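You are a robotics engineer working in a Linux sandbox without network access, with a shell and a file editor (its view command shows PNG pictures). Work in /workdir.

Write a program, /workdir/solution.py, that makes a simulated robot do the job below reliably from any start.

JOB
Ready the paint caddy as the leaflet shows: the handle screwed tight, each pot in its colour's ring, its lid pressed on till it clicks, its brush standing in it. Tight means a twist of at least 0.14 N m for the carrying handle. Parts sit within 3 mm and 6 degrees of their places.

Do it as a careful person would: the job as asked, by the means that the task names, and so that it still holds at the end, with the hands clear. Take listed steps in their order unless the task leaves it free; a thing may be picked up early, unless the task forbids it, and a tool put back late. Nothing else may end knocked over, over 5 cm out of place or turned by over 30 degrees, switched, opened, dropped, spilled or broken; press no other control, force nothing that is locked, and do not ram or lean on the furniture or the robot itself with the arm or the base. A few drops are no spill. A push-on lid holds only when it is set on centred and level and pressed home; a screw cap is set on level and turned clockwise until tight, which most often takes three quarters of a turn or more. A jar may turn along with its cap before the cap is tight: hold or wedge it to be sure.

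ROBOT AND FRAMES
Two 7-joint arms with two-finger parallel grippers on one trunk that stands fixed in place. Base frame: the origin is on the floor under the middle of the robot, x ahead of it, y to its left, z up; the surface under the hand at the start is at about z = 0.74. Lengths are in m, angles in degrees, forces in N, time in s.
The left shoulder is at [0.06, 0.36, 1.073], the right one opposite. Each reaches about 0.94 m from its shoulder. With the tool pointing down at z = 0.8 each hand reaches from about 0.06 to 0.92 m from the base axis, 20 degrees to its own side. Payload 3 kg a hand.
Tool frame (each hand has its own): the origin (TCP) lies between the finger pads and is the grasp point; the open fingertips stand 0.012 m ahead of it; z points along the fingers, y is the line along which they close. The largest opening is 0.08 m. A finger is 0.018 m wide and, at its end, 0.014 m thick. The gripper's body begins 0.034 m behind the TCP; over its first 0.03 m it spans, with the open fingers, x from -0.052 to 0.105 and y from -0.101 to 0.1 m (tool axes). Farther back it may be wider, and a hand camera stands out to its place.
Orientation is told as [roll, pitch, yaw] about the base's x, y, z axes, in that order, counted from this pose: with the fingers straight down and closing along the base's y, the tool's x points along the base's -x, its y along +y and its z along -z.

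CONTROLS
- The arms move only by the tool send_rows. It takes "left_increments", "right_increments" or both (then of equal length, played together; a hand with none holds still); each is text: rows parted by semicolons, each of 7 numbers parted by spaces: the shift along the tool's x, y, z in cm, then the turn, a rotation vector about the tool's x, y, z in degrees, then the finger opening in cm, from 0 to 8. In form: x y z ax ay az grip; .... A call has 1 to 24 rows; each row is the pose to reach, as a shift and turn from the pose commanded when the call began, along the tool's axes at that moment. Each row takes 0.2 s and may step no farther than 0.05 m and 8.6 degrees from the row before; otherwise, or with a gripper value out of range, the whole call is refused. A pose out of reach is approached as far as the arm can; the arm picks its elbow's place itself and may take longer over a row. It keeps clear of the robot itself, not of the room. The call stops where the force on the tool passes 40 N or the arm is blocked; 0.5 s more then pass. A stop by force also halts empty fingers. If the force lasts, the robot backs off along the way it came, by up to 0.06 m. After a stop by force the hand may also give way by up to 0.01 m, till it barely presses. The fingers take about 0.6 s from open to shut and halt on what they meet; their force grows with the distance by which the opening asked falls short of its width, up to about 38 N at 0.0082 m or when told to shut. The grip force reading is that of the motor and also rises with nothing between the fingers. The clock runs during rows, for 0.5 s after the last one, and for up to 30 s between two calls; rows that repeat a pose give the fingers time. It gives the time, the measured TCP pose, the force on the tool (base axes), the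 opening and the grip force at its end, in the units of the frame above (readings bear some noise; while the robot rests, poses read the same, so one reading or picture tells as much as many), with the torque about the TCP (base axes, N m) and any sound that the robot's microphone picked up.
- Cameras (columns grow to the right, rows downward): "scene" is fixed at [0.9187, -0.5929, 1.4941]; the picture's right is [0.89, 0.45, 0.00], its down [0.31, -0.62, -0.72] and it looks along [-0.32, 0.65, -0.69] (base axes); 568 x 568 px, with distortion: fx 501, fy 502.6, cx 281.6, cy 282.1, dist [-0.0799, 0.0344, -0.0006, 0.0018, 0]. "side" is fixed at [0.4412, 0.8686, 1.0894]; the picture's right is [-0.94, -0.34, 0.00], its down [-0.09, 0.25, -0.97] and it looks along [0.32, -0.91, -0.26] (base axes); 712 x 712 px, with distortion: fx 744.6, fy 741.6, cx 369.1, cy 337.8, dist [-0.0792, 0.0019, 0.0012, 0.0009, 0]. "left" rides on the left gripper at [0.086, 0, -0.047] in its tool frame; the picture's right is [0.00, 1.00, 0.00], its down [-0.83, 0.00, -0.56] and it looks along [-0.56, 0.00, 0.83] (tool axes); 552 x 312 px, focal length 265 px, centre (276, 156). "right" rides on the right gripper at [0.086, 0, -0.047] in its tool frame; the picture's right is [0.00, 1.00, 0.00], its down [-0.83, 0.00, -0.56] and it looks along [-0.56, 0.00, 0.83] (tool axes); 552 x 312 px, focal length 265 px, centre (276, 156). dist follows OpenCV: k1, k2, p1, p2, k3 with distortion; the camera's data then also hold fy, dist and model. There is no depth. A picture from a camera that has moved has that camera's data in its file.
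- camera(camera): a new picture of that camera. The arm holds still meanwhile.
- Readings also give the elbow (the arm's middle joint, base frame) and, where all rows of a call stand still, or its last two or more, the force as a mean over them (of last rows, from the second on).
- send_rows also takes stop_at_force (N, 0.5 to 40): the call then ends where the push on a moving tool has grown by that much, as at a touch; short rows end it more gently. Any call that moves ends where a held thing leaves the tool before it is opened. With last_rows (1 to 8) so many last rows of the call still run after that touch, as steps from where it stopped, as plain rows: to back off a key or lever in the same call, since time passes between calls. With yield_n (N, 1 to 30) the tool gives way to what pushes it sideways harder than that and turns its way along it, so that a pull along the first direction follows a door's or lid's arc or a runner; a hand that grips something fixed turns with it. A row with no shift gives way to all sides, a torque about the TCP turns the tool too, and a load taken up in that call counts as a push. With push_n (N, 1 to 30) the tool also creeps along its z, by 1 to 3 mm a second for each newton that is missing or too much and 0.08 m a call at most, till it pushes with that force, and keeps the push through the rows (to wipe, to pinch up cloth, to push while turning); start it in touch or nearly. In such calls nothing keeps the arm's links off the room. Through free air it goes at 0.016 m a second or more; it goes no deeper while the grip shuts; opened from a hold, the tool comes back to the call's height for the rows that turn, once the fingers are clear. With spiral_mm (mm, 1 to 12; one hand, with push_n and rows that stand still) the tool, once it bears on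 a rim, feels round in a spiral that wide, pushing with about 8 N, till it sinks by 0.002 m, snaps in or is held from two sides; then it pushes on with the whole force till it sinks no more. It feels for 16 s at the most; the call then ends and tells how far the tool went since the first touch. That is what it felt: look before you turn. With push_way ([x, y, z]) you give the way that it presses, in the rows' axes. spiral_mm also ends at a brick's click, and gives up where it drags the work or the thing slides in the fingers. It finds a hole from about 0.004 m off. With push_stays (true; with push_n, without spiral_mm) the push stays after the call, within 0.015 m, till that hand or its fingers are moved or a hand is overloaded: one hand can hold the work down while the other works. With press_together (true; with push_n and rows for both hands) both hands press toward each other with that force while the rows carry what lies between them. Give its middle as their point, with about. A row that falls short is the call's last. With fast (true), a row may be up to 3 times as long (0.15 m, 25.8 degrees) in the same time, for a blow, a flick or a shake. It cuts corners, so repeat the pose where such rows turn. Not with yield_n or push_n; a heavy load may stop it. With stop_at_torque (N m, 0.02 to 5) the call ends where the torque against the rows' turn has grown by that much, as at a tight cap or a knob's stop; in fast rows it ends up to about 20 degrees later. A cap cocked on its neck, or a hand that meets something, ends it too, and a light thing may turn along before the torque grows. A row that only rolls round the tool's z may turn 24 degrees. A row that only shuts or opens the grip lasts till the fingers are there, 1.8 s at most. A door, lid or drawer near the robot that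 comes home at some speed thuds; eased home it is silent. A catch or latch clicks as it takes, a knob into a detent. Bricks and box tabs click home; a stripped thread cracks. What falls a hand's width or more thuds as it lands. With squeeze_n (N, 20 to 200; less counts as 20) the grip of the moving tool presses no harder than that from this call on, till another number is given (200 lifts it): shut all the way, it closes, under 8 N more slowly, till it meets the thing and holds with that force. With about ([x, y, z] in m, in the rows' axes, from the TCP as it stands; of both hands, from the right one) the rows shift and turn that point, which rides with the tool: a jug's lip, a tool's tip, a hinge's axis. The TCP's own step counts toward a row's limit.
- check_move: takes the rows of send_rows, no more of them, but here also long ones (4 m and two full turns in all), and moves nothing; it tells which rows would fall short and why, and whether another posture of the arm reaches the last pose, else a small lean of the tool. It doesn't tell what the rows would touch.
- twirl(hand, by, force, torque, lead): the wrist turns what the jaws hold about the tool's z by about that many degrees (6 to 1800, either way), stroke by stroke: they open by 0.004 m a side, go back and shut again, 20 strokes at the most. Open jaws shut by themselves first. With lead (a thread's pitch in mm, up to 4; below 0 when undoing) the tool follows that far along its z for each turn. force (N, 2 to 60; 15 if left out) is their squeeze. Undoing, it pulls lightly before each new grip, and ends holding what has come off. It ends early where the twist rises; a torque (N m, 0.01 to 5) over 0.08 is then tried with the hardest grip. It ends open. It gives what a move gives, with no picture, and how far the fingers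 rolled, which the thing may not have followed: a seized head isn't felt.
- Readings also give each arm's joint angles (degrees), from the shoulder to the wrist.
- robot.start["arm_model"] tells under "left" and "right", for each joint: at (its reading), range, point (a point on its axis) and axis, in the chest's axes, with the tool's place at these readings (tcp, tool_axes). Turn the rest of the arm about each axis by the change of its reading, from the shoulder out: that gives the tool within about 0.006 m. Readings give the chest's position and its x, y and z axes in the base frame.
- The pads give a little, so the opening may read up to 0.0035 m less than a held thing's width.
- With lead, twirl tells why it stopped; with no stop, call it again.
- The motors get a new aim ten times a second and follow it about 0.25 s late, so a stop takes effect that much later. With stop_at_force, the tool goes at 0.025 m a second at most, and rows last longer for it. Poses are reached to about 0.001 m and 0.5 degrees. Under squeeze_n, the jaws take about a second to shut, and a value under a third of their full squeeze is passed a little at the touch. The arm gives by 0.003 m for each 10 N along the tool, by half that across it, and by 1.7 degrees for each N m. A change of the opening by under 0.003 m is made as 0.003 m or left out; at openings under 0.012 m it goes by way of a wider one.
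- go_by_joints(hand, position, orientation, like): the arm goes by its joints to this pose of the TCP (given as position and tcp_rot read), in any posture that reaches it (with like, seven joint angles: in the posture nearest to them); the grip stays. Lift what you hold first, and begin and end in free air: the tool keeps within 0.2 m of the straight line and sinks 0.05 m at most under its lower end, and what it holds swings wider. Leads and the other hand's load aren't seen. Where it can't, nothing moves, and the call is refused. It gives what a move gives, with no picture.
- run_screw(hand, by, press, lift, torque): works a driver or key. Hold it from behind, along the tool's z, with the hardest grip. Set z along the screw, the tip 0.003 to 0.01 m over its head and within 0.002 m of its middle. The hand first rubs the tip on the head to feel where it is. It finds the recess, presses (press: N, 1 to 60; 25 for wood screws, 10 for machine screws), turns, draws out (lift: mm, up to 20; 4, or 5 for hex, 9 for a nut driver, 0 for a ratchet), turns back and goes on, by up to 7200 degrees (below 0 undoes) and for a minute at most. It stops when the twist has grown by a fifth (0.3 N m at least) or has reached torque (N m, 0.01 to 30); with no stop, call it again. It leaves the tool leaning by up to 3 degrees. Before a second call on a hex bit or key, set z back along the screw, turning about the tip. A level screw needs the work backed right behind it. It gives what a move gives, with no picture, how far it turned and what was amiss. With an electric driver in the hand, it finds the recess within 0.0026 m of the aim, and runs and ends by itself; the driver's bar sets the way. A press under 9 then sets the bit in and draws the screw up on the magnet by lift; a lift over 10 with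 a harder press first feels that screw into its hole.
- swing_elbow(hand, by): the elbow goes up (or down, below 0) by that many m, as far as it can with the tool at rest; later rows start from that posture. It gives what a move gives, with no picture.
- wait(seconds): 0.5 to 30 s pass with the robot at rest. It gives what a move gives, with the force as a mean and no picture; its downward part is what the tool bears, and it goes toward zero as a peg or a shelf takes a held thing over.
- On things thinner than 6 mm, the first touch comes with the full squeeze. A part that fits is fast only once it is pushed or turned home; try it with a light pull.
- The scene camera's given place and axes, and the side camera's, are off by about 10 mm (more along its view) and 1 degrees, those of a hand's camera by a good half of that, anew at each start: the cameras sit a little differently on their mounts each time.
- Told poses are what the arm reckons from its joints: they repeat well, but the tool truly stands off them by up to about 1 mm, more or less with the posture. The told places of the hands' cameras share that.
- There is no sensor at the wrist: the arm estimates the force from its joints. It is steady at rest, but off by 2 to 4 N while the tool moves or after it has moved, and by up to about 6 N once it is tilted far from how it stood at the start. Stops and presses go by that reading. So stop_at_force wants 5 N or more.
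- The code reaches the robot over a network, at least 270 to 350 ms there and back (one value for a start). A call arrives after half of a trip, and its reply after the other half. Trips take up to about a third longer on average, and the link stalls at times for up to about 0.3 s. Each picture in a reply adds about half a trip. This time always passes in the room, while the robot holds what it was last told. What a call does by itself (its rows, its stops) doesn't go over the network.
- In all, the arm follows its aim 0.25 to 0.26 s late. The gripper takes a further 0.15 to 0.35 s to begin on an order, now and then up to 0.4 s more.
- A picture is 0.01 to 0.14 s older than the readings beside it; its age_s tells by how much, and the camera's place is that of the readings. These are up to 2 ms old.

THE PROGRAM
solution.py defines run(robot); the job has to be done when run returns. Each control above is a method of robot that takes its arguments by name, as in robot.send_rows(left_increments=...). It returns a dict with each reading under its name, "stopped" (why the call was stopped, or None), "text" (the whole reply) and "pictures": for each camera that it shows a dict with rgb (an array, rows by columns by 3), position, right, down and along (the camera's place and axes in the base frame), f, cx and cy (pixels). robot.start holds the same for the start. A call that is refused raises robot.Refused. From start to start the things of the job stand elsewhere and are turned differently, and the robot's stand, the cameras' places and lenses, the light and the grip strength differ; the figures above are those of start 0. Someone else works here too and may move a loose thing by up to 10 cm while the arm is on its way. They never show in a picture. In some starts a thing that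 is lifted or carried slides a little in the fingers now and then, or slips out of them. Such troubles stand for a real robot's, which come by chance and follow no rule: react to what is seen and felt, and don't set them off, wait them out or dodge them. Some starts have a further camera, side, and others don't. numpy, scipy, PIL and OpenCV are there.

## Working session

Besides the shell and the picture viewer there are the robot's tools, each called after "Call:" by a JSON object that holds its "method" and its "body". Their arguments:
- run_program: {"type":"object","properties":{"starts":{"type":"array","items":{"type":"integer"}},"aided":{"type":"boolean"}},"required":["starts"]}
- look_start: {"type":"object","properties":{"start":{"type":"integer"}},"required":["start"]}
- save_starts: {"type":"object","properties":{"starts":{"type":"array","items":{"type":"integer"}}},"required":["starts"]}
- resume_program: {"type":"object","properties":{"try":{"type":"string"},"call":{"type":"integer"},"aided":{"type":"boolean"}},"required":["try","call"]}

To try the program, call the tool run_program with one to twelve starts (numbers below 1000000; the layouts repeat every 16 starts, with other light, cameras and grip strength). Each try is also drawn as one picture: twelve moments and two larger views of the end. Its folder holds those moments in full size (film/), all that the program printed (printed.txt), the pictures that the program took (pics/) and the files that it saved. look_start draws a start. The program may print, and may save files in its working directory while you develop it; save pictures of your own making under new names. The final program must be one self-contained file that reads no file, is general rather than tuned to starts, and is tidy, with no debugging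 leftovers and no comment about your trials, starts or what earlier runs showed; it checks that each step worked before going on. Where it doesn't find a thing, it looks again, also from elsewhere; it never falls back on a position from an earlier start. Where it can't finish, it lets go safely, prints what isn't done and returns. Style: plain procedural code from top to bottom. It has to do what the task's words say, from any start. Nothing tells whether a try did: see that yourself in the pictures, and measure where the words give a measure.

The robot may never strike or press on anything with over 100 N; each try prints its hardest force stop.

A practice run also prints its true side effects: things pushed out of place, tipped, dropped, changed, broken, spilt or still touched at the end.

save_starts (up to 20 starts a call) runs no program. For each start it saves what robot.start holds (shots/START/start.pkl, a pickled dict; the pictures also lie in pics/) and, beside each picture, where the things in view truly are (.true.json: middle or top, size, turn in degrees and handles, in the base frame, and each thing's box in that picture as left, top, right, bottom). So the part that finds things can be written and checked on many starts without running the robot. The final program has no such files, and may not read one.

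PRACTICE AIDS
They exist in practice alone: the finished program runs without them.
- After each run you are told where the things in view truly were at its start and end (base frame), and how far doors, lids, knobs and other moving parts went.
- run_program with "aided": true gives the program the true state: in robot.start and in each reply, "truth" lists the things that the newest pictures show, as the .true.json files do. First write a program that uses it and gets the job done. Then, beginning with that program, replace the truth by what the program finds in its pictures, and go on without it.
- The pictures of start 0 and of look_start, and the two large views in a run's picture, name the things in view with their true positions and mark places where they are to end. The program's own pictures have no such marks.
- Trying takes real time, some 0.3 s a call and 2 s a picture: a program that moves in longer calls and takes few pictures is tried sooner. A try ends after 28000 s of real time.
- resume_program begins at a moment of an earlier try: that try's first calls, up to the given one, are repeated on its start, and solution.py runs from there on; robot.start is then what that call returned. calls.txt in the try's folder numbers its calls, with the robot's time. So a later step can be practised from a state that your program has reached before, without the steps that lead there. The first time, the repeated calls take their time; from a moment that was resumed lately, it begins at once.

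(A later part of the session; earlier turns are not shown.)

```bash
cd /workdir && cat src/00_head.py src/10_vision.py
```

```text
"""Readies the paint caddy: handle screwed on, pots in their rings, lids pressed on, brushes standing in them.

The hand cameras find every part by fitting its known outline to the picture. Each move is chosen among many
hand poses for reach and clearance, and each step is checked by grip width, touch, sound and a further look.
A pose is [x, y, z, roll, lean, yaw] in m and degrees; its yaw counts on past a half turn, as the wrist does.
"""
from itertools import product

import cv2
import numpy as np
from scipy.spatial.transform import Rotation

UP = np.array([0.0, 0.0, 1.0])
RISE = np.array([0.0, 0.0, 1.0, 0.0, 0.0, 0.0])
DOWN = np.diag([-1.0, 1.0, -1.0])
COLOURS = ("red", "yellow", "blue")
PARTS = [("handle", "brown"), *product(("pot", "lid", "brush"), COLOURS)]
SIDE = {"left": 1, "right": -1}
TABLE = 0.74

# The coloured outline of each kind of thing: convex pieces, each a list of circles (height over its foot, radius).
SHAPES = {"ring": [[(0, 0.0314)]],
          "pot": [[(0, 0.0226), (0.0014, 0.024), (0.0535, 0.024), (0.0545, 0.0231)]],
          "lid": [[(0, 0.02735), (0.0203, 0.02735), (0.0224, 0.0256)]],
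          "brush": [[(0.0415, 0.00645), (0.1275, 0.0065), (0.1315, 0.0053), (0.1335, 0.0035), (0.1345, 0.002)]],
          "handle": [[(0, 0.0127), (0.017, 0.0127), (0.019, 0.0087)], [(0.019, 0.0087), (0.121, 0.0087)],
                     [(0.121, 0.0087), (0.1255, 0.0149), (0.13, 0.0169), (0.14, 0.0169), (0.1495, 0.0127)]]}
HEIGHT = {"ring": 0, "handle": 0.151, "pot": 0.055, "lid": 0.022, "brush": 0.135}
RADIUS = {"handle": 0.017, "pot": 0.024, "lid": 0.0275, "brush": 0.0065}
GRIP = {"handle": 0.135, "pot": 0.044, "lid": 0.02, "brush": 0.12}      # where it is held, over its foot
GRIPS_LYING = {"handle": (0.135, 0.1, 0.07, 0.04), "pot": (0.037,), "lid": (0.014,),
               "brush": (0.12, 0.095, 0.065, 0.035)}
HOVER = {"handle": 0.025, "pot": 0.03, "lid": 0.025, "brush": 0.075}    # how far over its place it is lined up
SEAT = {"handle": 0, "pot": -0.018, "lid": 0.0295, "brush": -0.014}     # its foot at last, over the block's top
DRIVE = {"handle": 0.005, "lid": 0.001}                                 # how far it is screwed or pressed down
PITCH = 0.00125                                                         # of the handle's thread
TIGHT = 0.2                                                             # N m: the twist asked for, with a margin
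UPRIGHT = 0.0035                                                        # how far aside a standing brush's top may be
STANDS_ON = {"lid": "pot", "brush": "lid"}
FERRULE = 0.0415                                                        # where a brush's ferrule hides its colour
TRAY_FLOOR = 0.004
BLOCK_TOP = 0.03
RING_CIRCLE = 0.062
RING_HOLE = 0.025
SURE = 0.55                                                             # the score of a find that needs no further look
PLAIN = {"handle": 0.75}                                                # the share of its outline that shows on wood

# Where the left hand looks over the table from (x, y, yaw): first, and then if something is missing.
STATIONS = [[(0.58, 0.42, 0), (0.58, 0.17, 0), (0.58, -0.06, 0)],
            [(0.6, -0.1, -50), (0.33, -0.05, 0), (0.33, 0.35, 0), (0.66, 0.55, 40), (0.72, 0.35, -110)]]

# The hand in the tool's frame: its camera, and boxes (x, x, y, y, z, z) round its body.
CAMERA = np.array([0.086, 0.0, -0.047])
CAMERA_AXES = Rotation.from_euler("ZX", [90, -33.8], degrees=True).as_matrix()
BODY = [(-0.022, 0.022, -0.102, 0.102, -0.07, -0.034), (-0.028, 0.028, -0.104, 0.104, -0.125, -0.07),
        (-0.052, -0.03, -0.016, 0.016, -0.083, -0.044), (0.078, 0.112, -0.015, 0.015, -0.082, -0.056),
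        (0.078, 0.1, -0.015, 0.015, -0.06, -0.049), (0.03, 0.085, -0.007, 0.007, -0.1, -0.068),
        (-0.044, 0.044, -0.092, 0.092, -0.16, -0.108), (-0.05, 0.05, -0.05, 0.05, -0.27, -0.16)]

# How far a thing may be from where it is thought to be: shifts in m, turns in degrees.
STANDING = np.array([0.02, 0.02, 0.003, 0.3, 0.3, 20])
LOOSE = np.array([0.02, 0.02, 0.01, 15, 15, 15])
SHOVED = np.array([0.02, 0.02, 0.002, 2, 2, 15])
NUDGED = np.array([0.0012, 0.0012, 0.001, 0.05, 0.05, 0.7])
GRIPPED = np.array([0.002, 0.002, 0.0003, 0.2, 0.2, 3])
IN_PLACE = np.array([0.002, 0.002, 0.002, 1, 1, 1])
LEANING = np.array([0.001, 0.001, 0.0003, 3, 3, 1])     # a brush in its lid's hole
SLID = np.array([0.001, 0.0005, 0.005, 0.5, 3, 0.5])    # across the fingers' pads, between them, along its own axis


# ---------------------------------------------------------------- pictures

def ramp(value, low, high):
    return np.clip((value - low) / (high - low), 0, 1).astype(np.float32)


def colour_maps(rgb):
    """How much each pixel looks like each colour, with the wooden table as the reference."""
    r, g, b = np.moveaxis(np.log(cv2.GaussianBlur(rgb, (0, 0), 0.6) + 8), 2, 0)
    warm, gold = r - g, g - b
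    wood = (warm > 0.05) & (warm < 0.4) & (gold > 0.15) & (gold < 0.6)
    if wood.sum() < 100:
        wood[:] = True
    warm, gold = warm - np.median(warm[wood]), gold - np.median(gold[wood])
    dark, red = np.percentile(g[wood], 60) - g, warm - 0.65 * gold
    grey = ramp(gold, -0.1, -0.2) * ramp(abs(red), 0.2, 0.1)
    return {"red": ramp(red, 0.14, 0.3) * ramp(gold, 0.2, 0.05) * ramp(warm, 0, 0.1),
            "yellow": ramp(gold - 1.55 * warm, 0.15, 0.4) * ramp(gold, -0.1, 0),
            "blue": ramp(-gold - 0.5 * warm, 0.42, 0.62) * ramp(warm, -0.1, -0.2),
            "brown": ramp(red, 0.03, 0.09) * ramp(red, 0.35, 0.25) * ramp(dark, 0.25, 0.6) * ramp(warm, -0.05, 0.03),
            "grey": grey * ramp(gold, -0.7, -0.55), "white": grey * ramp(dark, 0.1, -0.05)}


def make_view(picture, mount=np.zeros(6)):
    """A picture with its colour maps and its camera, corrected by the camera's error on its mount."""
    rgb = picture["rgb"].astype(np.float32)
    view = dict(colour_maps(rgb), light=255 * (rgb / 255) ** 2.2, free=np.ones(rgb.shape[:2], np.uint8),
                eye=np.array(picture["position"], float),
                axes=np.array([picture["right"], picture["down"], picture["along"]], float).T,
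                focal=np.array([picture["f"], picture.get("fy", picture["f"])]),
                centre=np.array([picture["cx"], picture["cy"]]) - 0.5,
                bend=np.array(picture.get("dist", [0, 0])[:2], float))
    shift_camera(view, mount)
    return view


def shift_camera(view, step):
    view["eye"] = view["eye"] + view["axes"] @ step[:3]
    view["axes"] = view["axes"] @ Rotation.from_rotvec(step[3:]).as_matrix()


def project(view, points):
    local = (points - view["eye"]) @ view["axes"]
    flat = np.clip(local[..., :2] / np.maximum(local[..., 2:], 0.005), -8, 8)
    square = np.minimum((flat ** 2).sum(-1, keepdims=True), 1)
    return flat * (1 + view["bend"][0] * square + view["bend"][1] * square ** 2) * view["focal"] + view["centre"]


def at_height(view, pixel, height):
    """The point at that height which a pixel shows."""
    flat = (pixel - view["centre"]) / view["focal"]
    ray = view["axes"] @ np.append(flat / (1 + view["bend"][0] * flat @ flat), 1)
    return view["eye"] + ray * (height - view["eye"][2]) / min(ray[2], -0.01)


def sample(image, pixels):
    pixels = pixels.astype(np.float32)
    return cv2.remap(image, pixels[..., 0], pixels[..., 1], cv2.INTER_LINEAR)


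def paint(view, image, points, value):
    """Fills the convex outline of these points."""
    cv2.fillConvexPoly(image, cv2.convexHull(np.int32(project(view, points) * 8)), value, shift=3)


# ---------------------------------------------------------------- finding things

def new_thing(kind, colour, foot, axis=UP):
    return {"kind": kind, "colour": colour, "foot": np.array(foot, float), "axis": np.array(axis, float),
            "grip": GRIP.get(kind)}


def name_of(thing):
    return thing["kind"], thing["colour"]


def along(thing, height):
    return thing["foot"] + height * thing["axis"]


def level_axis(angle):
    return np.array([np.cos(angle), np.sin(angle), 0])


def tilt_of(thing):
    return np.degrees(np.arccos(np.clip(thing["axis"][2], -1, 1)))


def is_lying(thing):
    return 45 < tilt_of(thing) < 135


def width_of(thing):
    """How wide a part is where it is held."""
    return 2 * np.interp(thing["grip"], *np.vstack(SHAPES[thing["kind"]]).T)


def circles(thing, profile, count=36):
    """Points on the circles (height, radius) round a thing's axis."""
    side = np.cross(thing["axis"], np.eye(3)[np.argmin(abs(thing["axis"]))])
    side /= np.linalg.norm(side)
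    angle = np.arange(count)[:, None] * 2 * np.pi / count
    rim = np.cos(angle) * side + np.sin(angle) * np.cross(thing["axis"], side)
    return np.vstack([along(thing, height) + radius * rim for height, radius in profile])


def silhouette(view, things):
    image = np.zeros_like(view["free"])
    for thing in sorted(things, key=lambda t: t["kind"] != "ring"):
        for profile in SHAPES[thing["kind"]]:
            paint(view, image, circles(thing, profile), 1)
        if thing["kind"] == "ring":
            paint(view, image, circles(thing, [(0, RING_HOLE)]), 0)
    return image


def usable(view, thing, others):
    """The pixels where neither the fingers nor other things can be mistaken for this thing's edge."""
    distance = np.linalg.norm(along(thing, HEIGHT[thing["kind"]] / 2) - view["eye"])
    covers = [other for other in others if name_of(other) != name_of(thing) and (
        other["colour"] == thing["colour"] and (other["kind"] != "ring" or thing["kind"] != "ring")
        or other["kind"] != "ring"
        and np.linalg.norm(along(other, HEIGHT[other["kind"]] / 2) - view["eye"]) < distance + 0.01)]
    free = view["free"] * (1 - silhouette(view, covers))
    return cv2.erode(free, np.ones((7, 7), np.uint8), borderValue=0)


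def outline(view, thing, free):
    """Points of a thing's outline that should show in a view, their pixels, and the outward normals there."""
    pieces = [circles(thing, profile, 60) for profile in SHAPES[thing["kind"]]]
    hulls = [cv2.convexHull(np.float32(project(view, piece)), returnPoints=False)[:, 0] for piece in pieces]
    found = []
    for index, (piece, hull) in enumerate(zip(pieces, hulls)):
        corners = piece[np.append(hull, hull[0])]
        length = np.append(0, np.cumsum(np.linalg.norm(np.diff(project(view, corners), axis=0), axis=1)))
        stops = np.linspace(0, length[-1], int(np.clip(length[-1] / 3, 16, 150)), endpoint=False)
        points = np.stack([np.interp(stops, length, corners[:, k]) for k in range(3)], 1)
        pixels = project(view, points)
        normals = (np.roll(pixels, -1, 0) - np.roll(pixels, 1, 0))[:, ::-1] * [1, -1]
        normals /= np.linalg.norm(normals, axis=1, keepdims=True) + 1e-9
        keep = (sample(free, pixels[None])[0] > 0) & (points[:, 2] > thing.get("sunk", 0))
        if thing["kind"] == "brush" and (view["eye"] - along(thing, FERRULE)) @ thing["axis"] < 0:
            keep &= (points - thing["foot"]) @ thing["axis"] > FERRULE + 0.001
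        for other in range(len(pieces)):
            if other != index:
                border = np.float32(project(view, pieces[other][hulls[other]]))
                keep &= [cv2.pointPolygonTest(border, (u, v), True) < -0.5 for u, v in (pixels + 2 * normals).tolist()]
        found.append(np.hstack([points, pixels, normals])[keep])
    return np.split(np.vstack(found), [3, 5], axis=1)


def edge_offsets(view, colour, pixels, normals, reach):
    """How far along each normal a thing really ends, in pixels; NaN where it doesn't within reach.
    Its edge is a sharp change of light with its colour on the inner side only, where a gleam may pale it."""
    steps = np.arange(-reach - 10, reach + 3.1, 0.5)
    spots = pixels[:, None] + normals[:, None] * steps[:, None]
    share, tone = cv2.blur(sample(view[colour], spots), (4, 1)), np.sqrt(sample(view["light"], spots))
    inside = np.max([share[:, 20 - back:-6 - back] * (1 - (back - 3) / 26) for back in range(3, 17)], axis=0)
    change = np.linalg.norm(tone[:, 22:-4] - tone[:, 18:-8], axis=2)
    score = (inside - share[:, 24:-2]) * change / (change + 2)
    best = np.argmax(score * (1 - 0.4 * abs(steps[20:-6]) / reach), axis=1)
    offsets = steps[20:-6][best]
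    near = np.arange(-2, 2.1, 0.25)
    for width in (1.5, 1.0):
        light = sample(view["light"], pixels[:, None] + normals[:, None] * (offsets[:, None] + near)[..., None])
        sharpness = ((light[:, 4:] - light[:, :-4]) ** 2).sum(2) ** 2 * np.exp(-(near[2:-2] / width) ** 2 / 2) + 1e-6
        offsets = offsets + sharpness @ near[2:-2] / sharpness.sum(1)
    return np.where(score[np.arange(len(best)), best] > 0.2, offsets, np.nan)


def fit(views, group, others, spread, reaches=(12, 6, 3, 2), pivot=None, frame=np.eye(3), mount=None):
    """Moves a rigid group of things till their outlines lie on the edges in the views.

    spread tells how far it may plausibly shift (m) and turn (degrees) about the pivot, in the frame's axes.
    Handles and brushes only ride along in a group, as their edges or places are less sure.
    With mount, the error of the camera on its mount is found as well and added to it.
    Returns the share of the outline that lies on an edge and the number of outline points in view."""
    if pivot is None:
        pivot = np.mean([along(thing, HEIGHT[thing["kind"]] / 2) for thing in group], axis=0)
    camera = np.array([0.008, 0.008, 0.008, 0.02, 0.02, 0.02]) * (1e-5 if mount is None else 1)
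    scale = np.concatenate([spread[:3], np.radians(spread[3:]), camera])
    shown = [thing for thing in group if len(group) == 1 or thing["kind"] not in ("handle", "brush")]
    pairs = [(view, thing, usable(view, thing, others)) for view in views for thing in shown]
    total = np.zeros(12)
    for reach in reaches:
        slopes, offsets = [np.zeros((0, 12))], [np.zeros(0)]
        for view, thing, free in pairs:
            points, pixels, normals = outline(view, thing, free)
            if len(points):
                local = (points - view["eye"]) @ view["axes"]
                pull = normals * view["focal"] / local[:, 2:]
                pull = np.c_[pull, -(pull * local[:, :2]).sum(1) / local[:, 2]]
                push = pull @ view["axes"].T
                twist = np.cross(points - pivot, push)
                slopes.append(np.c_[push @ frame, twist @ frame, -pull, np.cross(pull, local)] * scale)
                offsets.append(edge_offsets(view, thing["colour"], pixels, normals, reach))
        offsets = np.concatenate(offsets)
        count, hit = len(offsets), np.isfinite(offsets)
        slopes, offsets, step = np.vstack(slopes)[hit], offsets[hit], np.zeros(12)
        for width in np.geomspace(reach, max(reach / 6, 0.5), 8):
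            weighted = slopes.T / (1 + ((offsets - slopes @ step) / width) ** 2) ** 2
            step = np.linalg.solve(weighted @ slopes + np.eye(12), weighted @ offsets - total)
        share = (abs(offsets - slopes @ step) < 1.2).sum() / max(count, 1)
        total, step = total + step, step * scale
        shift, turn = frame @ step[:3], Rotation.from_rotvec(frame @ step[3:6])
        for thing in group:
            thing["foot"], thing["axis"] = pivot + shift + turn.apply(thing["foot"] - pivot), turn.apply(thing["axis"])
        pivot = pivot + shift
        if mount is not None:
            mount += step[6:]
            for view in views:
                shift_camera(view, step[6:])
    return share / PLAIN.get(shown[0]["kind"], 1), count
```

```bash
cd /workdir && cat src/20_find.py src/30_arm.py
```

```text
def blobs(view, colour):
    """The middles of the larger patches of a colour."""
    mask = np.uint8(view[colour] > 0.5) * view["free"]
    _, _, stats, middles = cv2.connectedComponentsWithStats(mask)
    order = 1 + np.argsort(-stats[1:, cv2.CC_STAT_AREA])[:8]
    return [middles[index] for index in order if stats[index, cv2.CC_STAT_AREA] > 40]


def overlap(views, frees, thing):
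    """How well a thing's silhouette and the patches of its colour cover each other, from 0 to 1."""
    common, either = 0.0, 1e-6
    for view, free in zip(views, frees):
        shape = silhouette(view, [thing])
        left, top, width, height = cv2.boundingRect(shape)
        window = np.s_[max(top - 8, 0):top + height + 8, max(left - 8, 0):left + width + 8]
        shape, colour = shape[window] * free[window], view[thing["colour"]][window] * free[window]
        common, either = common + (shape * colour).sum(), either + np.maximum(shape, colour).sum()
    return common / either * min(1, either / 150)


def behind_leaflet(world, thing):
    x, y, z = along(thing, HEIGHT[thing["kind"]] / 2) - [*world["leaflet"], world["table"]]
    return x > 0.57 * z - 0.005 and abs(y) < 0.4


def turned_over(thing):
    """A thing the other way round, with its coloured part in the same place."""
    kind = thing["kind"]
    return dict(thing, foot=along(thing, SHAPES[kind][0][0][0] + HEIGHT[kind]), axis=-thing["axis"])


def evidence(view, thing):
    """How much a view speaks for a thing being this way round: by the handle's knob, by a brush's metal ferrule
    next to its bristles, or by the rim that is brighter than the hollow of a pot or lid."""
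    kind, radius = thing["kind"], RADIUS[thing["kind"]]
    if kind in ("handle", "brush"):
        colour, marks = {"handle": ("brown", [(0.135, 0.0155), (0.135, 0.022)]),
                         "brush": ("grey", [(0.033, 0.003), (0.012, 0.003)])}[kind]
        on, off = sample(view[colour] * view["free"], project(view, circles(thing, marks))[None]).reshape(2, -1).mean(1)
        return max(on - off, 0) + 0.2 * thing["axis"][2] - (thing["foot"][2] < TABLE - 0.008)
    height, outward = (HEIGHT[kind], thing["axis"]) if kind == "pot" else (0, -thing["axis"])
    sight = view["eye"] - along(thing, height)
    facing = sight @ outward / np.linalg.norm(sight)
    pixels = project(view, circles(thing, [(height, radius - 0.0015), (height, radius - 0.0055)]))[None]
    if facing < 0.25 or sample(view["free"], pixels).min() == 0:
        return 0
    rim, hollow = np.log(sample(view["light"], pixels).max(2) + 2).reshape(2, -1)
    return facing * (np.median(rim - hollow) - (0.45 if kind == "pot" else 0.25))


def doubt_of_way(views, thing):
    """How much more the views speak for a thing being the other way round."""
    return sum(evidence(view, turned_over(thing)) - evidence(view, thing) for view in views)


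def find_part(world, views, kind, colour, others, expected, fallen):
    """Looks for a part where it is expected or standing up, or with fallen also lying or raised.
    Gives the best match, with a score from 0 to 1."""
    frees = [view["free"] * (1 - silhouette(view, others)) for view in views]
    middle = (SHAPES[kind][0][0][0] + HEIGHT[kind]) / 2
    rests = [(middle + TRAY_FLOOR, UP)]
    if fallen:
        angles = np.linspace(0, 2 * np.pi if kind == "handle" else np.pi, 16, endpoint=False)
        rests += [(middle + raised, UP) for raised in (0.015, 0.03, 0.06)]
        rests += [(RADIUS[kind] + raised, level_axis(angle)) for raised in (0.002, 0.03) for angle in angles]
    ranked = []
    for view, free in zip(views, frees):
        for pixel in blobs(dict(view, free=free), colour):
            guesses = [new_thing(kind, colour, at_height(view, pixel, world["table"] + height) - middle * axis, axis)
                       for height, axis in rests]
            scores = [(overlap(views, frees, guess), guess) for guess in guesses if not behind_leaflet(world, guess)]
            ranked += sorted(scores, key=lambda pair: -pair[0])[:3]
    best = {"score": 0}
    for guess in [guess for _, guess in sorted(ranked, key=lambda pair: -pair[0])[:8]] + list(map(dict, expected)):
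        share, _ = fit(views, [guess], others, LOOSE if fallen else STANDING, (12, 8, 4, 2))
        guess["score"] = share * overlap(views, frees, guess)
        if guess["score"] > best["score"] and not behind_leaflet(world, guess):
            best = guess
    return best


def block_frame(rings):
    """The stud's place and the block's turn, from its rings."""
    stud = np.mean([ring["foot"] for ring in rings], axis=0)
    way = rings[COLOURS.index("yellow")]["foot"] - stud
    return stud, Rotation.from_euler("z", np.arctan2(-way[0], way[1]))


def block_guesses(view, riders, table):
    """Rings and riders moved to wherever three patches are spaced like the rings."""
    guesses = []
    for height in (0, 0.02, 0.045) if len(riders) > 4 else (0,):
        places = [[at_height(view, pixel, table + BLOCK_TOP + height) for pixel in blobs(view, c)] for c in COLOURS]
        for trio in map(np.array, product(*places)):
            sides = np.linalg.norm(trio - np.roll(trio, 1, 0), axis=1)
            if max(abs(sides - RING_CIRCLE * 3 ** 0.5)) > 0.016:
                continue
            stud = np.append(trio.mean(0)[:2], table + BLOCK_TOP)
            spokes = (trio - stud) @ [1, 1j, 0]
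            thirds = np.exp(2j * np.pi / 3 * np.arange(3) * np.sign(np.angle(spokes[1] / spokes[0])))
            spokes = RING_CIRCLE * thirds * np.exp(1j * np.angle((spokes / thirds).sum()))
            group = [new_thing("ring", c, stud + [s.real, s.imag, 0]) for c, s in zip(COLOURS, spokes)]
            for rider in riders[3:]:
                old_stud, old_turn = block_frame(riders[:3])
                turn = block_frame(group[:3])[1] * old_turn.inv()
                group.append(dict(rider, foot=stud + turn.apply(rider["foot"] - old_stud)))
            guesses.append(group)
    return guesses


def find_block(world, views, riders):
    """The rings and the riders (what sits on the block) where they are now, or None."""
    spread = STANDING * [1, 1, 0.05 if "left" in world["calibrated"] else 3, 0.05, 0.05, 1]
    best, found = 0.5, None
    for view in views:
        for group in block_guesses(view, riders, world["table"]) + [[dict(rider) for rider in riders]] * bool(riders):
            share, count = fit([view], group, group, spread, (12, 8, 4, 2))
            if share * min(1, count / 100) > best:
                best, found = share * min(1, count / 100), group
    return found


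def leaflet_points(x, y, depths, table):
    """Points on the leaflet's sloping face, whose lower edge has its middle at x, y."""
    return np.array([(x + 0.57 * depth, y + across, table + depth)
                     for depth in depths for across in np.linspace(-0.21, 0.21, 29)])


def find_leaflet(views, table):
    """The middle of the leaflet's lower edge, where white paper begins behind bare table, or None."""
    places = np.array(list(product(np.arange(0.6, 1.0, 0.005), np.arange(-0.4, 0.7, 0.02), [0])))
    paper = leaflet_points(0, 0, (0.005, 0.015, 0.03), table)
    before = leaflet_points(-0.012, 0, (0,), table)
    contrast = 0
    for points, sign in ((paper, 1), (before, -1)):
        pixels = [project(view, places[:, None] + points) for view in views]
        seen = sum(sample(view["free"], p).sum(1) for view, p in zip(views, pixels))
        white = sum(sample(view["white"] * view["free"], p).sum(1) for view, p in zip(views, pixels))
        contrast = contrast + sign * white / (seen + 5)
    return places[np.argmax(contrast), :2] if contrast.max() > 0.3 else None


# ---------------------------------------------------------------- reach and clearance

def attitude(poses):
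    return Rotation.from_euler("xyz", poses[..., 3:], degrees=True).as_matrix() @ DOWN


def bearing(world, hand, positions):
    """The direction from the shoulder to a place, in degrees."""
    way = positions[..., :2] - world["arms"][hand]["point"][0][:2]
    return np.degrees(np.arctan2(way[..., 1], way[..., 0]))


def forward(arm, angles):
    """The tool's place and axes, and each joint's axis and place, for rows of joint angles."""
    turn, shift, axes, points = np.tile(np.eye(3), (len(angles), 1, 1)), np.zeros((len(angles), 3)), [], []
    for axis, point, change in zip(np.array(arm["axis"]), np.array(arm["point"]), np.radians(angles - arm["at"]).T):
        axes.append(turn @ axis)
        points.append(turn @ point + shift)
        turn = turn @ Rotation.from_rotvec(change[:, None] * axis).as_matrix()
        shift = points[-1] - turn @ point
    return turn @ arm["tcp"] + shift, turn @ np.transpose(arm["tool_axes"]), np.stack(axes, 1), np.stack(points, 1)


def reach(world, hand, poses):
    """For each pose: how many degrees the joints stay from their limits (below 0 if it is out of reach),
    and two points on the forearm."""
    arm, turn, wanted = world["arms"][hand], bearing(world, hand, poses), attitude(poses)
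    angles = np.tile([0, 30.0, 0, 95, 0, 55, 0], (len(poses), 1))
    angles[:, 0], angles[:, 6] = -SIDE[hand] * turn, SIDE[hand] * (poses[:, 5] - turn)
    low, high = np.array(arm["range"]).T + [[8, 8, 8, 30, 8, 8, 8], [-8] * 7]
    for _ in range(20):
        angles = np.clip(angles, low, high)
        place, axes, joint_axes, joints = forward(arm, angles)
        error = np.c_[poses[:, :3] - world["chest"] - place,
                      0.3 * Rotation.from_matrix(wanted @ axes.transpose(0, 2, 1)).as_rotvec()]
        slopes = np.concatenate([np.cross(joint_axes, place[:, None] - joints), 0.3 * joint_axes], 2)
        step = np.linalg.solve(slopes.transpose(0, 2, 1) @ slopes + 1e-3 * np.eye(6), error[..., None])
        step = np.degrees(slopes @ step)[..., 0]
        angles = angles + step / np.maximum(1, abs(step).max(1, keepdims=True) / 20)
    slack = np.where(np.linalg.norm(error, axis=1) < 0.003, np.minimum(angles - low, high - angles).min(1), -1)
    return slack, world["chest"] + np.stack([joints[:, 5], 0.7 * joints[:, 5] + 0.3 * joints[:, 3]], 1)


def slab(middle, turn, length, width):
    """Points on a level rectangle."""
    steps = [np.linspace(-size / 2, size / 2, int(size / 0.013) + 2) for size in (length, width)]
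    return middle + turn.apply(list(product(*steps, [0])))


def points_on(thing):
    kind = thing["kind"]
    heights = np.linspace(0, HEIGHT[kind], int(HEIGHT[kind] / 0.014) + 2)
    radii = np.where((kind == "handle") & (heights > 0.03) & (heights < 0.12), 0.009, RADIUS[kind])
    return circles(thing, zip(heights, radii), 6 if kind == "brush" else 12)


def obstacles(world, without=None):
    """Points on everything that stands on the table."""
    clouds = [np.zeros((0, 3)), *world["fixtures"].values()]
    clouds += [points_on(thing) for thing in world["things"].values()
               if thing["kind"] != "ring" and thing is not without]
    if rings_of(world):
        stud, turn = block_frame(rings_of(world))
        clouds += [slab(stud + turn.apply([0, 0.0155, 0]), turn, 0.19, 0.175), [stud + 0.014 * UP]]
    return np.vstack(clouds)


def fingers(opening):
    """Boxes round the tip and the root of each finger."""
    return [(-half, half, *sorted([side * opening / 2, side * (opening / 2 + thick)]), back, front)
            for half, thick, back, front in ((0.009, 0.014, -0.012, 0.012), (0.011, 0.027, -0.034, -0.012))
            for side in (1, -1)]


def clearance(world, poses, opening, cloud, load=None):
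    """For each pose, how far the hand and what it holds stay from the table and the obstacles, up to 0.03 m."""
    boxes = np.float32(fingers(opening) + BODY)
    middles, halves = (boxes[:, ::2] + boxes[:, 1::2]) / 2, (boxes[:, 1::2] - boxes[:, ::2]) / 2
    turns = attitude(poses)
    lowest = (poses[:, 2:3] + turns[:, 2] @ middles.T - abs(turns[:, 2]) @ halves.T).min(1)
    gaps = np.minimum(0.03, lowest - world["table"])
    for index, (pose, turn) in enumerate(zip(poses, turns)):
        local = np.float32((cloud - pose[:3]) @ turn)
        near = local[(abs(local - [0.03, 0, -0.13]) < [0.11, 0.135, 0.17]).all(1)]
        outside = abs(near[:, None] - middles) - halves
        gap = np.sqrt((np.maximum(outside, 0) ** 2).sum(2)) + np.minimum(outside.max(2), 0)
        gaps[index] = gap.min(initial=gaps[index])
        if load is not None:
            foot, axis = load["in_hand"]
            height = (local - foot) @ axis
            radial = np.linalg.norm(local - foot - height[:, None] * axis, axis=1) - RADIUS[load["kind"]]
            gap = np.maximum(radial, np.maximum(-height, height - HEIGHT[load["kind"]]))
            gaps[index] = gap.min(initial=gaps[index])
    return gaps


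def merit(world, hand, poses, opening, cloud, rise, least_gap=0.002):
    """How good each pose is for coming straight down from rise above it; below 0 where it won't do."""
    (slack, forearm), (high_slack, _) = reach(world, hand, poses), reach(world, hand, poses + rise * RISE)
    slack, gaps = np.minimum(slack, high_slack), np.full(len(poses), 0.015)
    gaps[slack < 0] = -1
    for height in np.linspace(0, rise, int(rise / 0.03) + 2):
        good = gaps > 0
        if good.any():
            gaps[good] = np.minimum(gaps[good], clearance(world, poses[good] + height * RISE, opening, cloud))
    for index in np.flatnonzero(gaps > 0):
        gaps[index] = np.linalg.norm(cloud[:, None] - forearm[index], axis=2).min(initial=gaps[index] + 0.075) - 0.075
    return np.where(gaps > least_gap, np.sqrt(abs(gaps) / 0.015) + 0.3 * np.minimum(slack, 25) / 25, -1)


def yaws(hand):
    return SIDE[hand] * np.arange(-280, 141, 10.0)


# ---------------------------------------------------------------- moving

def pose_of(world, hand):
    reading = world["reading"]
    pose = np.array([*reading[hand + "_position"], *reading[hand + "_tcp_rot"]], float)
    wound = bearing(world, hand, pose) + SIDE[hand] * reading[hand + "_joint angles"][6]
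    pose[5] += 360 * round((wound - pose[5]) / 360)
    return pose


def through(corners, step, turn):
    """Poses along straight lines through the corners, at most step (m) and turn (degrees) apart."""
    poses = []
    for start, end in zip(corners, corners[1:]):
        change = end - start
        count = max(np.linalg.norm(change[:3]) / step, (np.linalg.norm(change[4:]) + abs(change[3])) / turn, 1)
        poses.extend(np.linspace(start, end, int(np.ceil(count)) + 1)[1:])
    return np.array(poses)


def rows(start, poses, opening, unwound=False):
    """Poses as the text of rows. Unwound, the rotation vectors count on past a half turn."""
    turn = attitude(start)
    shifts = (poses[:, :3] - start[:3]) @ turn
    turns = Rotation.from_matrix(turn.T @ attitude(poses)).as_rotvec(degrees=True)
    for index in range(1, len(turns) * unwound):
        if np.linalg.norm(turns[index] - turns[index - 1]) > 200:
            turns[index] *= 1 - 360 / max(np.linalg.norm(turns[index]), 1e-6)
    table = np.c_[100 * shifts, turns, np.full(len(poses), min(100 * opening, 8))]
    return "; ".join(" ".join(f"{value:.3f}" for value in row) for row in table)


def send(world, hand, poses, **options):
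    """Runs the hand through the poses. Tells whether a stop that was asked for ended the move."""
    start = pose_of(world, hand)
    for first in range(0, len(poses), 24):
        part = poses[first:first + 24]
        reply = world["robot"].send_rows(**{hand + "_increments": rows(start, part, world["opening"][hand])}, **options)
        world["reading"], start, load, stop = reply, part[-1], world["load"], reply["stopped"] or ""
        world["clicks"] += "snap" in reply["text"] or "click" in reply["text"]
        if load is not None:
            carry_along(load, pose_of(world, hand)[:3], attitude(pose_of(world, hand)))
            if "left the tool" in stop or reply[hand + "_opening"] < width_of(load) / 2:
                world["load"] = None
                raise RuntimeError("it slipped out of the fingers")
        if "asked" in stop:
            return True
        if stop:
            raise RuntimeError(stop)
    return False


def carry_along(load, position, turn):
    load["foot"], load["axis"] = position + turn @ load["in_hand"][0], turn @ load["in_hand"][1]


def move(world, hand, goal, step=0.02, **options):
    return send(world, hand, through([pose_of(world, hand), goal], step, 6), **options)


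def lift(world, hand, height, step=0.02, **options):
    return move(world, hand, pose_of(world, hand) + height * RISE, step, **options)


def set_fingers(world, hand, opening, **options):
    world["opening"][hand] = opening
    lift(world, hand, 0, **options)


def ways_out(world, hand, end, level):
    """Ways from a pose into the open, straight up and then on at a slant, and their costs: more under level."""
    angles = np.radians(bearing(world, hand, end) + np.array([180, 120, -120, 60, -60]))
    shifts = [(0, 0)] + [(size * np.cos(angle), size * np.sin(angle)) for size in (0.07, 0.15) for angle in angles]
    ways = np.array([[end, end + first * RISE, end + [*shift, first + second, 0, 0, 0]]
                     for first, second, shift in product((0, 0.02, 0.05, 0.09, 0.14), (0, 0.05, 0.12), shifts)])
    lengths = np.linalg.norm(np.diff(ways[..., :3], axis=1), axis=2) @ [1, 1.3]
    beyond = (reach(world, hand, ways[:, 1:].reshape(-1, 6))[0] < 0).reshape(-1, 2).sum(1)
    return ways, lengths + 5 * np.maximum(level - ways[:, 2, 2], 0) + 0.3 * beyond


def find_route(world, hand, start, goal, room):
    """The corners of a short route that keeps that much room, or None. An empty hand goes high, a loaded one low."""
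    load, ends = world["load"], np.array([start, goal])
    cloud, opening = obstacles(world, load), max(world["reading"][hand + "_opening"], world["opening"][hand])
    end_gaps, level = clearance(world, ends, opening, cloud, load), 0 if load else world["table"] + 0.22
    (outs, out_costs), (ins, in_costs) = ways_out(world, hand, start, level), ways_out(world, hand, goal, level)
    costs = out_costs[:, None] + in_costs + 0.5 * np.linalg.norm(outs[:, None, 2, :3] - ins[:, 2, :3], axis=2)
    refusals = 0
    for _ in range(300):
        first, last = np.unravel_index(np.argmin(costs), costs.shape)
        if costs[first, last] == np.inf or refusals == 5:
            break
        corners = np.vstack([outs[first], ins[last][::-1]])
        legs = (corners[:3], np.s_[first]), (corners[3:], np.s_[:, last]), (corners[2:4], np.s_[first, last])
        for leg, ruled_out in legs:
            poses = through(leg, 0.012, 5)
            away = np.linalg.norm((poses[:, None] - ends)[..., [0, 1, 5]] * [1, 1, 0.002], axis=2)
            needed = np.minimum(room, (end_gaps + 0.15 * away).min(1)) - 0.002
            if (clearance(world, poses, opening, cloud, load) < needed).any():
                costs[ruled_out] = np.inf
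                break
        else:
            trial = {hand + "_increments": rows(start, through(corners, 0.25, 40), opening, unwound=True)}
            if "would fall short" not in world["robot"].check_move(**trial)["text"]:
                return corners
            costs[first, last] = np.inf
            costs += 0.1 * (np.linalg.norm(outs[:, None, 2] - corners[2], axis=2) < 0.06)
            costs += 0.1 * (np.linalg.norm(ins[:, 2] - corners[3], axis=1) < 0.06)
            refusals += 1
        costs[first] += 0.015
        costs[:, last] += 0.015
    return None


def travel(world, hand, goal):
    """Takes the hand to a pose on a free route."""
    for room in (0.018, 0.01, 0.005):
        corners = find_route(world, hand, pose_of(world, hand), goal, room)
        if corners is not None:
            send(world, hand, through(corners, 0.03 if world["load"] else 0.045, 8))
            if np.linalg.norm(pose_of(world, hand)[:3] - goal[:3]) > 0.015:
                raise RuntimeError("the arm fell short of its aim")
            return
    raise RuntimeError("there is no free route for the hand")


def park(world, hand):
    travel(world, hand, np.array([0.42, SIDE[hand] * 0.68, world["table"] + 0.3, 0, 0, SIDE[hand] * 20]))


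def straighten(world, hand, most):
    """Brings the elbow back on top, high over the table, if the upper arm has rolled aside by more than most."""
    if abs(world["reading"][hand + "_joint angles"][2]) > most:
        place = [0.55, SIDE[hand] * 0.4, world["table"] + 0.34]
        travel(world, hand, np.array([*place, 0, 0, 0]))
        world["reading"] = world["robot"].go_by_joints(hand=hand, position=place, orientation=[0, 0, 0],
                                                       like=[0, -5, 0, 125, 0, 60, 0])


def take_turn(world, hand):
    """Makes room for this hand: the other one steps aside."""
    if world["holder"] != hand:
        park(world, world["holder"])
        world["holder"] = hand
    straighten(world, hand, 65)
```

```bash
cd /workdir && cat src/40_look.py
```

```text
# ---------------------------------------------------------------- looking about

def rings_of(world):
    return [thing for thing in world["things"].values() if thing["kind"] == "ring"]


def riders_of(world):
    """The rings, and the parts that are in their places on the block."""
    return rings_of(world) + [thing for thing in world["things"].values() if thing.get("placed")]


def is_placed(world, name):
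    return world["things"].get(name, {}).get("placed", False)


def is_due(world, name):
    """Whether what a part goes on is there."""
    kind, colour = name
    return is_placed(world, (STANDS_ON[kind], colour)) if kind in STANDS_ON else bool(rings_of(world))


def is_doubtful(world, name):
    return name in world["missing"] or world["things"][name]["score"] < SURE


def look(world, hand):
    """A view from a hand's camera, with the tool's pose as that camera has it and the fingers masked."""
    picture = world["robot"].camera(camera=hand)["pictures"][hand]
    view = make_view(picture, world["mount"][hand])
    told = Rotation.from_matrix(np.array([picture["right"], picture["down"], picture["along"]]).T).as_matrix()
    view["tool_axes"] = told @ CAMERA_AXES.T
    view["tool"] = picture["position"] - view["tool_axes"] @ CAMERA
    margin = 0.0005 if hand in world["calibrated"] else 0.007
    for box in fingers(world["reading"][hand + "_opening"]):
        corners = np.array(list(product(*(np.reshape(box, (3, 2)) + [-margin, margin]))))
        paint(view, view["free"], view["tool"] + corners @ view["tool_axes"].T, 0)
    return view


def look_at(world, hand, point, distance, yaw, lean=0.0):
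    """Takes a view of a point from that distance, as nearly as can be from that yaw and lean."""
    distances = distance + np.array([0, 0.04, 0.09, 0.15, 0.24])
    options = np.array(list(product(yaws(hand), (-20, -10, 0, 15, 30), distances)))
    poses = np.c_[np.zeros((len(options), 4)), options[:, 1], options[:, 0]]
    poses[:, :3] = point - np.einsum("nij,nj->ni", attitude(poses), CAMERA + options[:, 2:] * [-0.45, 0, 0.89])
    slack, cloud = reach(world, hand, poses)[0], obstacles(world, world["load"])
    for index in np.argsort(abs(options - [yaw, lean, distance]) @ [1, 1.5, 600]):
        if slack[index] > 8 and clearance(world, poses[index:index + 1], 0.08, cloud)[0] > 0.029:
            travel(world, hand, poses[index])
            return look(world, hand)
    raise RuntimeError("there is no place to look from")


def look_round(world, point):
    """Two slanting views of a point, from either side."""
    facing = bearing(world, "left", point)
    return [look_at(world, "left", point, 0.22, facing + yaw, -10) for yaw in (55, -55)]


def at_told_height(riders):
    """Copies of the riders, as high as the table's told height puts them: views alone leave that unsure."""
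    off = TABLE + BLOCK_TOP - block_frame(riders[:3])[0][2]
    return [dict(rider, foot=rider["foot"] + off * UP) for rider in riders]


def calibrate(world, hand):
    """Finds how a hand's camera sits on its mount, from views of the rings from several sides."""
    take_turn(world, hand)
    riders, views = riders_of(world), []
    stud = block_frame(riders[:3])[0]
    facing = bearing(world, hand, stud)
    for distance, yaw, lean in ((0.27, 0, -10), (0.17, 70, 0), (0.2, 0, 25), (0.17, -70, -10)):
        views.append(look_at(world, hand, stud, distance, facing + SIDE[hand] * yaw, lean))
    mount, group = world["mount"][hand].copy(), at_told_height(riders)
    fit(views, group, group, STANDING * [0.5, 0.5, 1, 0.1, 0.1, 0.25], (24, 16, 10, 6, 3, 2), mount=mount)
    if abs(TABLE + BLOCK_TOP - block_frame(group[:3])[0][2]) < 0.005:
        group = at_told_height(group)
        fit(views, group, group, STANDING * [0.5, 0.5, 0.002, 0.1, 0.1, 0.25], (10, 6, 3, 2), mount=mount)
    if min(fit([view], group, group, STANDING * 1e-4, (2,))[0] for view in views) < 0.6:
        raise RuntimeError("the views of the rings don't agree")
    for rider, moved in zip(riders, group):
        rider.update(moved)
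    world["mount"][hand], world["table"] = mount, block_frame(riders[:3])[0][2] - BLOCK_TOP
    world["calibrated"].add(hand)


def note_rack(world):
    """The brushes' rack and the rim of its tray, from the row of brushes that stand in it."""
    things = world["things"]
    brushes = [things.get(("brush", colour)) for colour in COLOURS]
    lids = [thing["foot"] for thing in things.values() if thing["kind"] == "lid" and not thing.get("placed")]
    if all(brush and brush["axis"][2] > 0.99 and not brush.get("placed") for brush in brushes):
        feet = np.array([along(brush, 0.05) for brush in brushes])
        middle = np.append(feet.mean(0)[:2], world["table"])
        row = np.linalg.svd(feet[:, :2] - middle[:2])[2][0]
        turn = Rotation.from_euler("z", np.arctan2(row[1], row[0]))
        world["fixtures"]["rack"] = slab(middle + 0.049 * UP, turn, 0.2, 0.036)
        if lids:
            side = np.sign(turn.inv().apply(np.mean(lids, axis=0) - middle)[1])
            tray = slab(np.zeros(3), Rotation.identity(), 0.265, 0.205)
            rim = tray[(abs(tray[:, :2]) > [0.132, 0.102]).any(1)]
            world["fixtures"]["rim"] = middle + turn.apply(rim + [0, side * 0.058, 0.013])


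def take_stock(world, views):
    """Finds the leaflet, the block and the loose parts in the views, and notes the names of those that aren't found."""
    things, leaflet = world["things"], find_leaflet(views, world["table"])
    if leaflet is not None:
        world["leaflet"] = leaflet
        world["fixtures"]["leaflet"] = leaflet_points(*leaflet, np.arange(0, 0.27, 0.015), world["table"])
    riders = find_block(world, views, riders_of(world))
    for rider in riders or []:
        things.setdefault(name_of(rider), rider).update(rider)
    missing, known = [name for name in PARTS if not is_placed(world, name)], riders_of(world)
    for fallen, least in ((False, SURE), (True, 0.2)):
        for name in list(missing):
            expected = [things[name]] if name in things else []
            if is_due(world, name):
                expected.append(place_for(world, *name))
            thing = find_part(world, views, *name, known, expected, fallen)
            if thing["score"] > least:
                things[name] = thing
                known.append(thing)
                missing.remove(name)
    world["missing"] = missing + ([] if riders else ["block"])
    for thing in known[len(riders_of(world)):]:
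        fit(views, [thing], known, STANDING if tilt_of(thing) < 4 else LOOSE, (6, 4, 3, 2, 2))
        if doubt_of_way(views, thing) > 0:
            thing.update(turned_over(thing))
    note_rack(world)


def survey(world, name=None):
    """Looks over the table from above, and from further places while something is missing.
    The part of that name is also looked at closely if it doesn't plainly stand on the table or a tray."""
    take_turn(world, "left")
    straighten(world, "left", 35)
    views = []
    for stations in STATIONS:
        for x, y, yaw in stations:
            travel(world, "left", np.array([x, y, world["table"] + 0.31, 0, 0, yaw]))
            views.append(look(world, "left"))
        take_stock(world, views)
        thing = world["things"].get(name)
        if thing and (is_doubtful(world, name) or tilt_of(thing) > 4 or thing["foot"][2] > world["table"] + 0.008):
            views += look_round(world, along(thing, HEIGHT[thing["kind"]] / 2))
            take_stock(world, views)
        if not world["missing"] and not (name and is_doubtful(world, name)):
            break
    if "block" in world["missing"]:
        raise RuntimeError("the block can't be found")
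    if name in world["missing"]:
        raise RuntimeError("it can't be found")
    world["stale"] = False


def set_up(world):
    """Finds the block and calibrates the hand cameras on it."""
    for hand in ("right", "left", "left", "left"):
        if hand not in world["calibrated"]:
            try:
                if world["stale"]:
                    survey(world)
                calibrate(world, hand)
            except Exception as trouble:
                set_back(world, f"{hand} camera", trouble)
    world["stale"] = True
```

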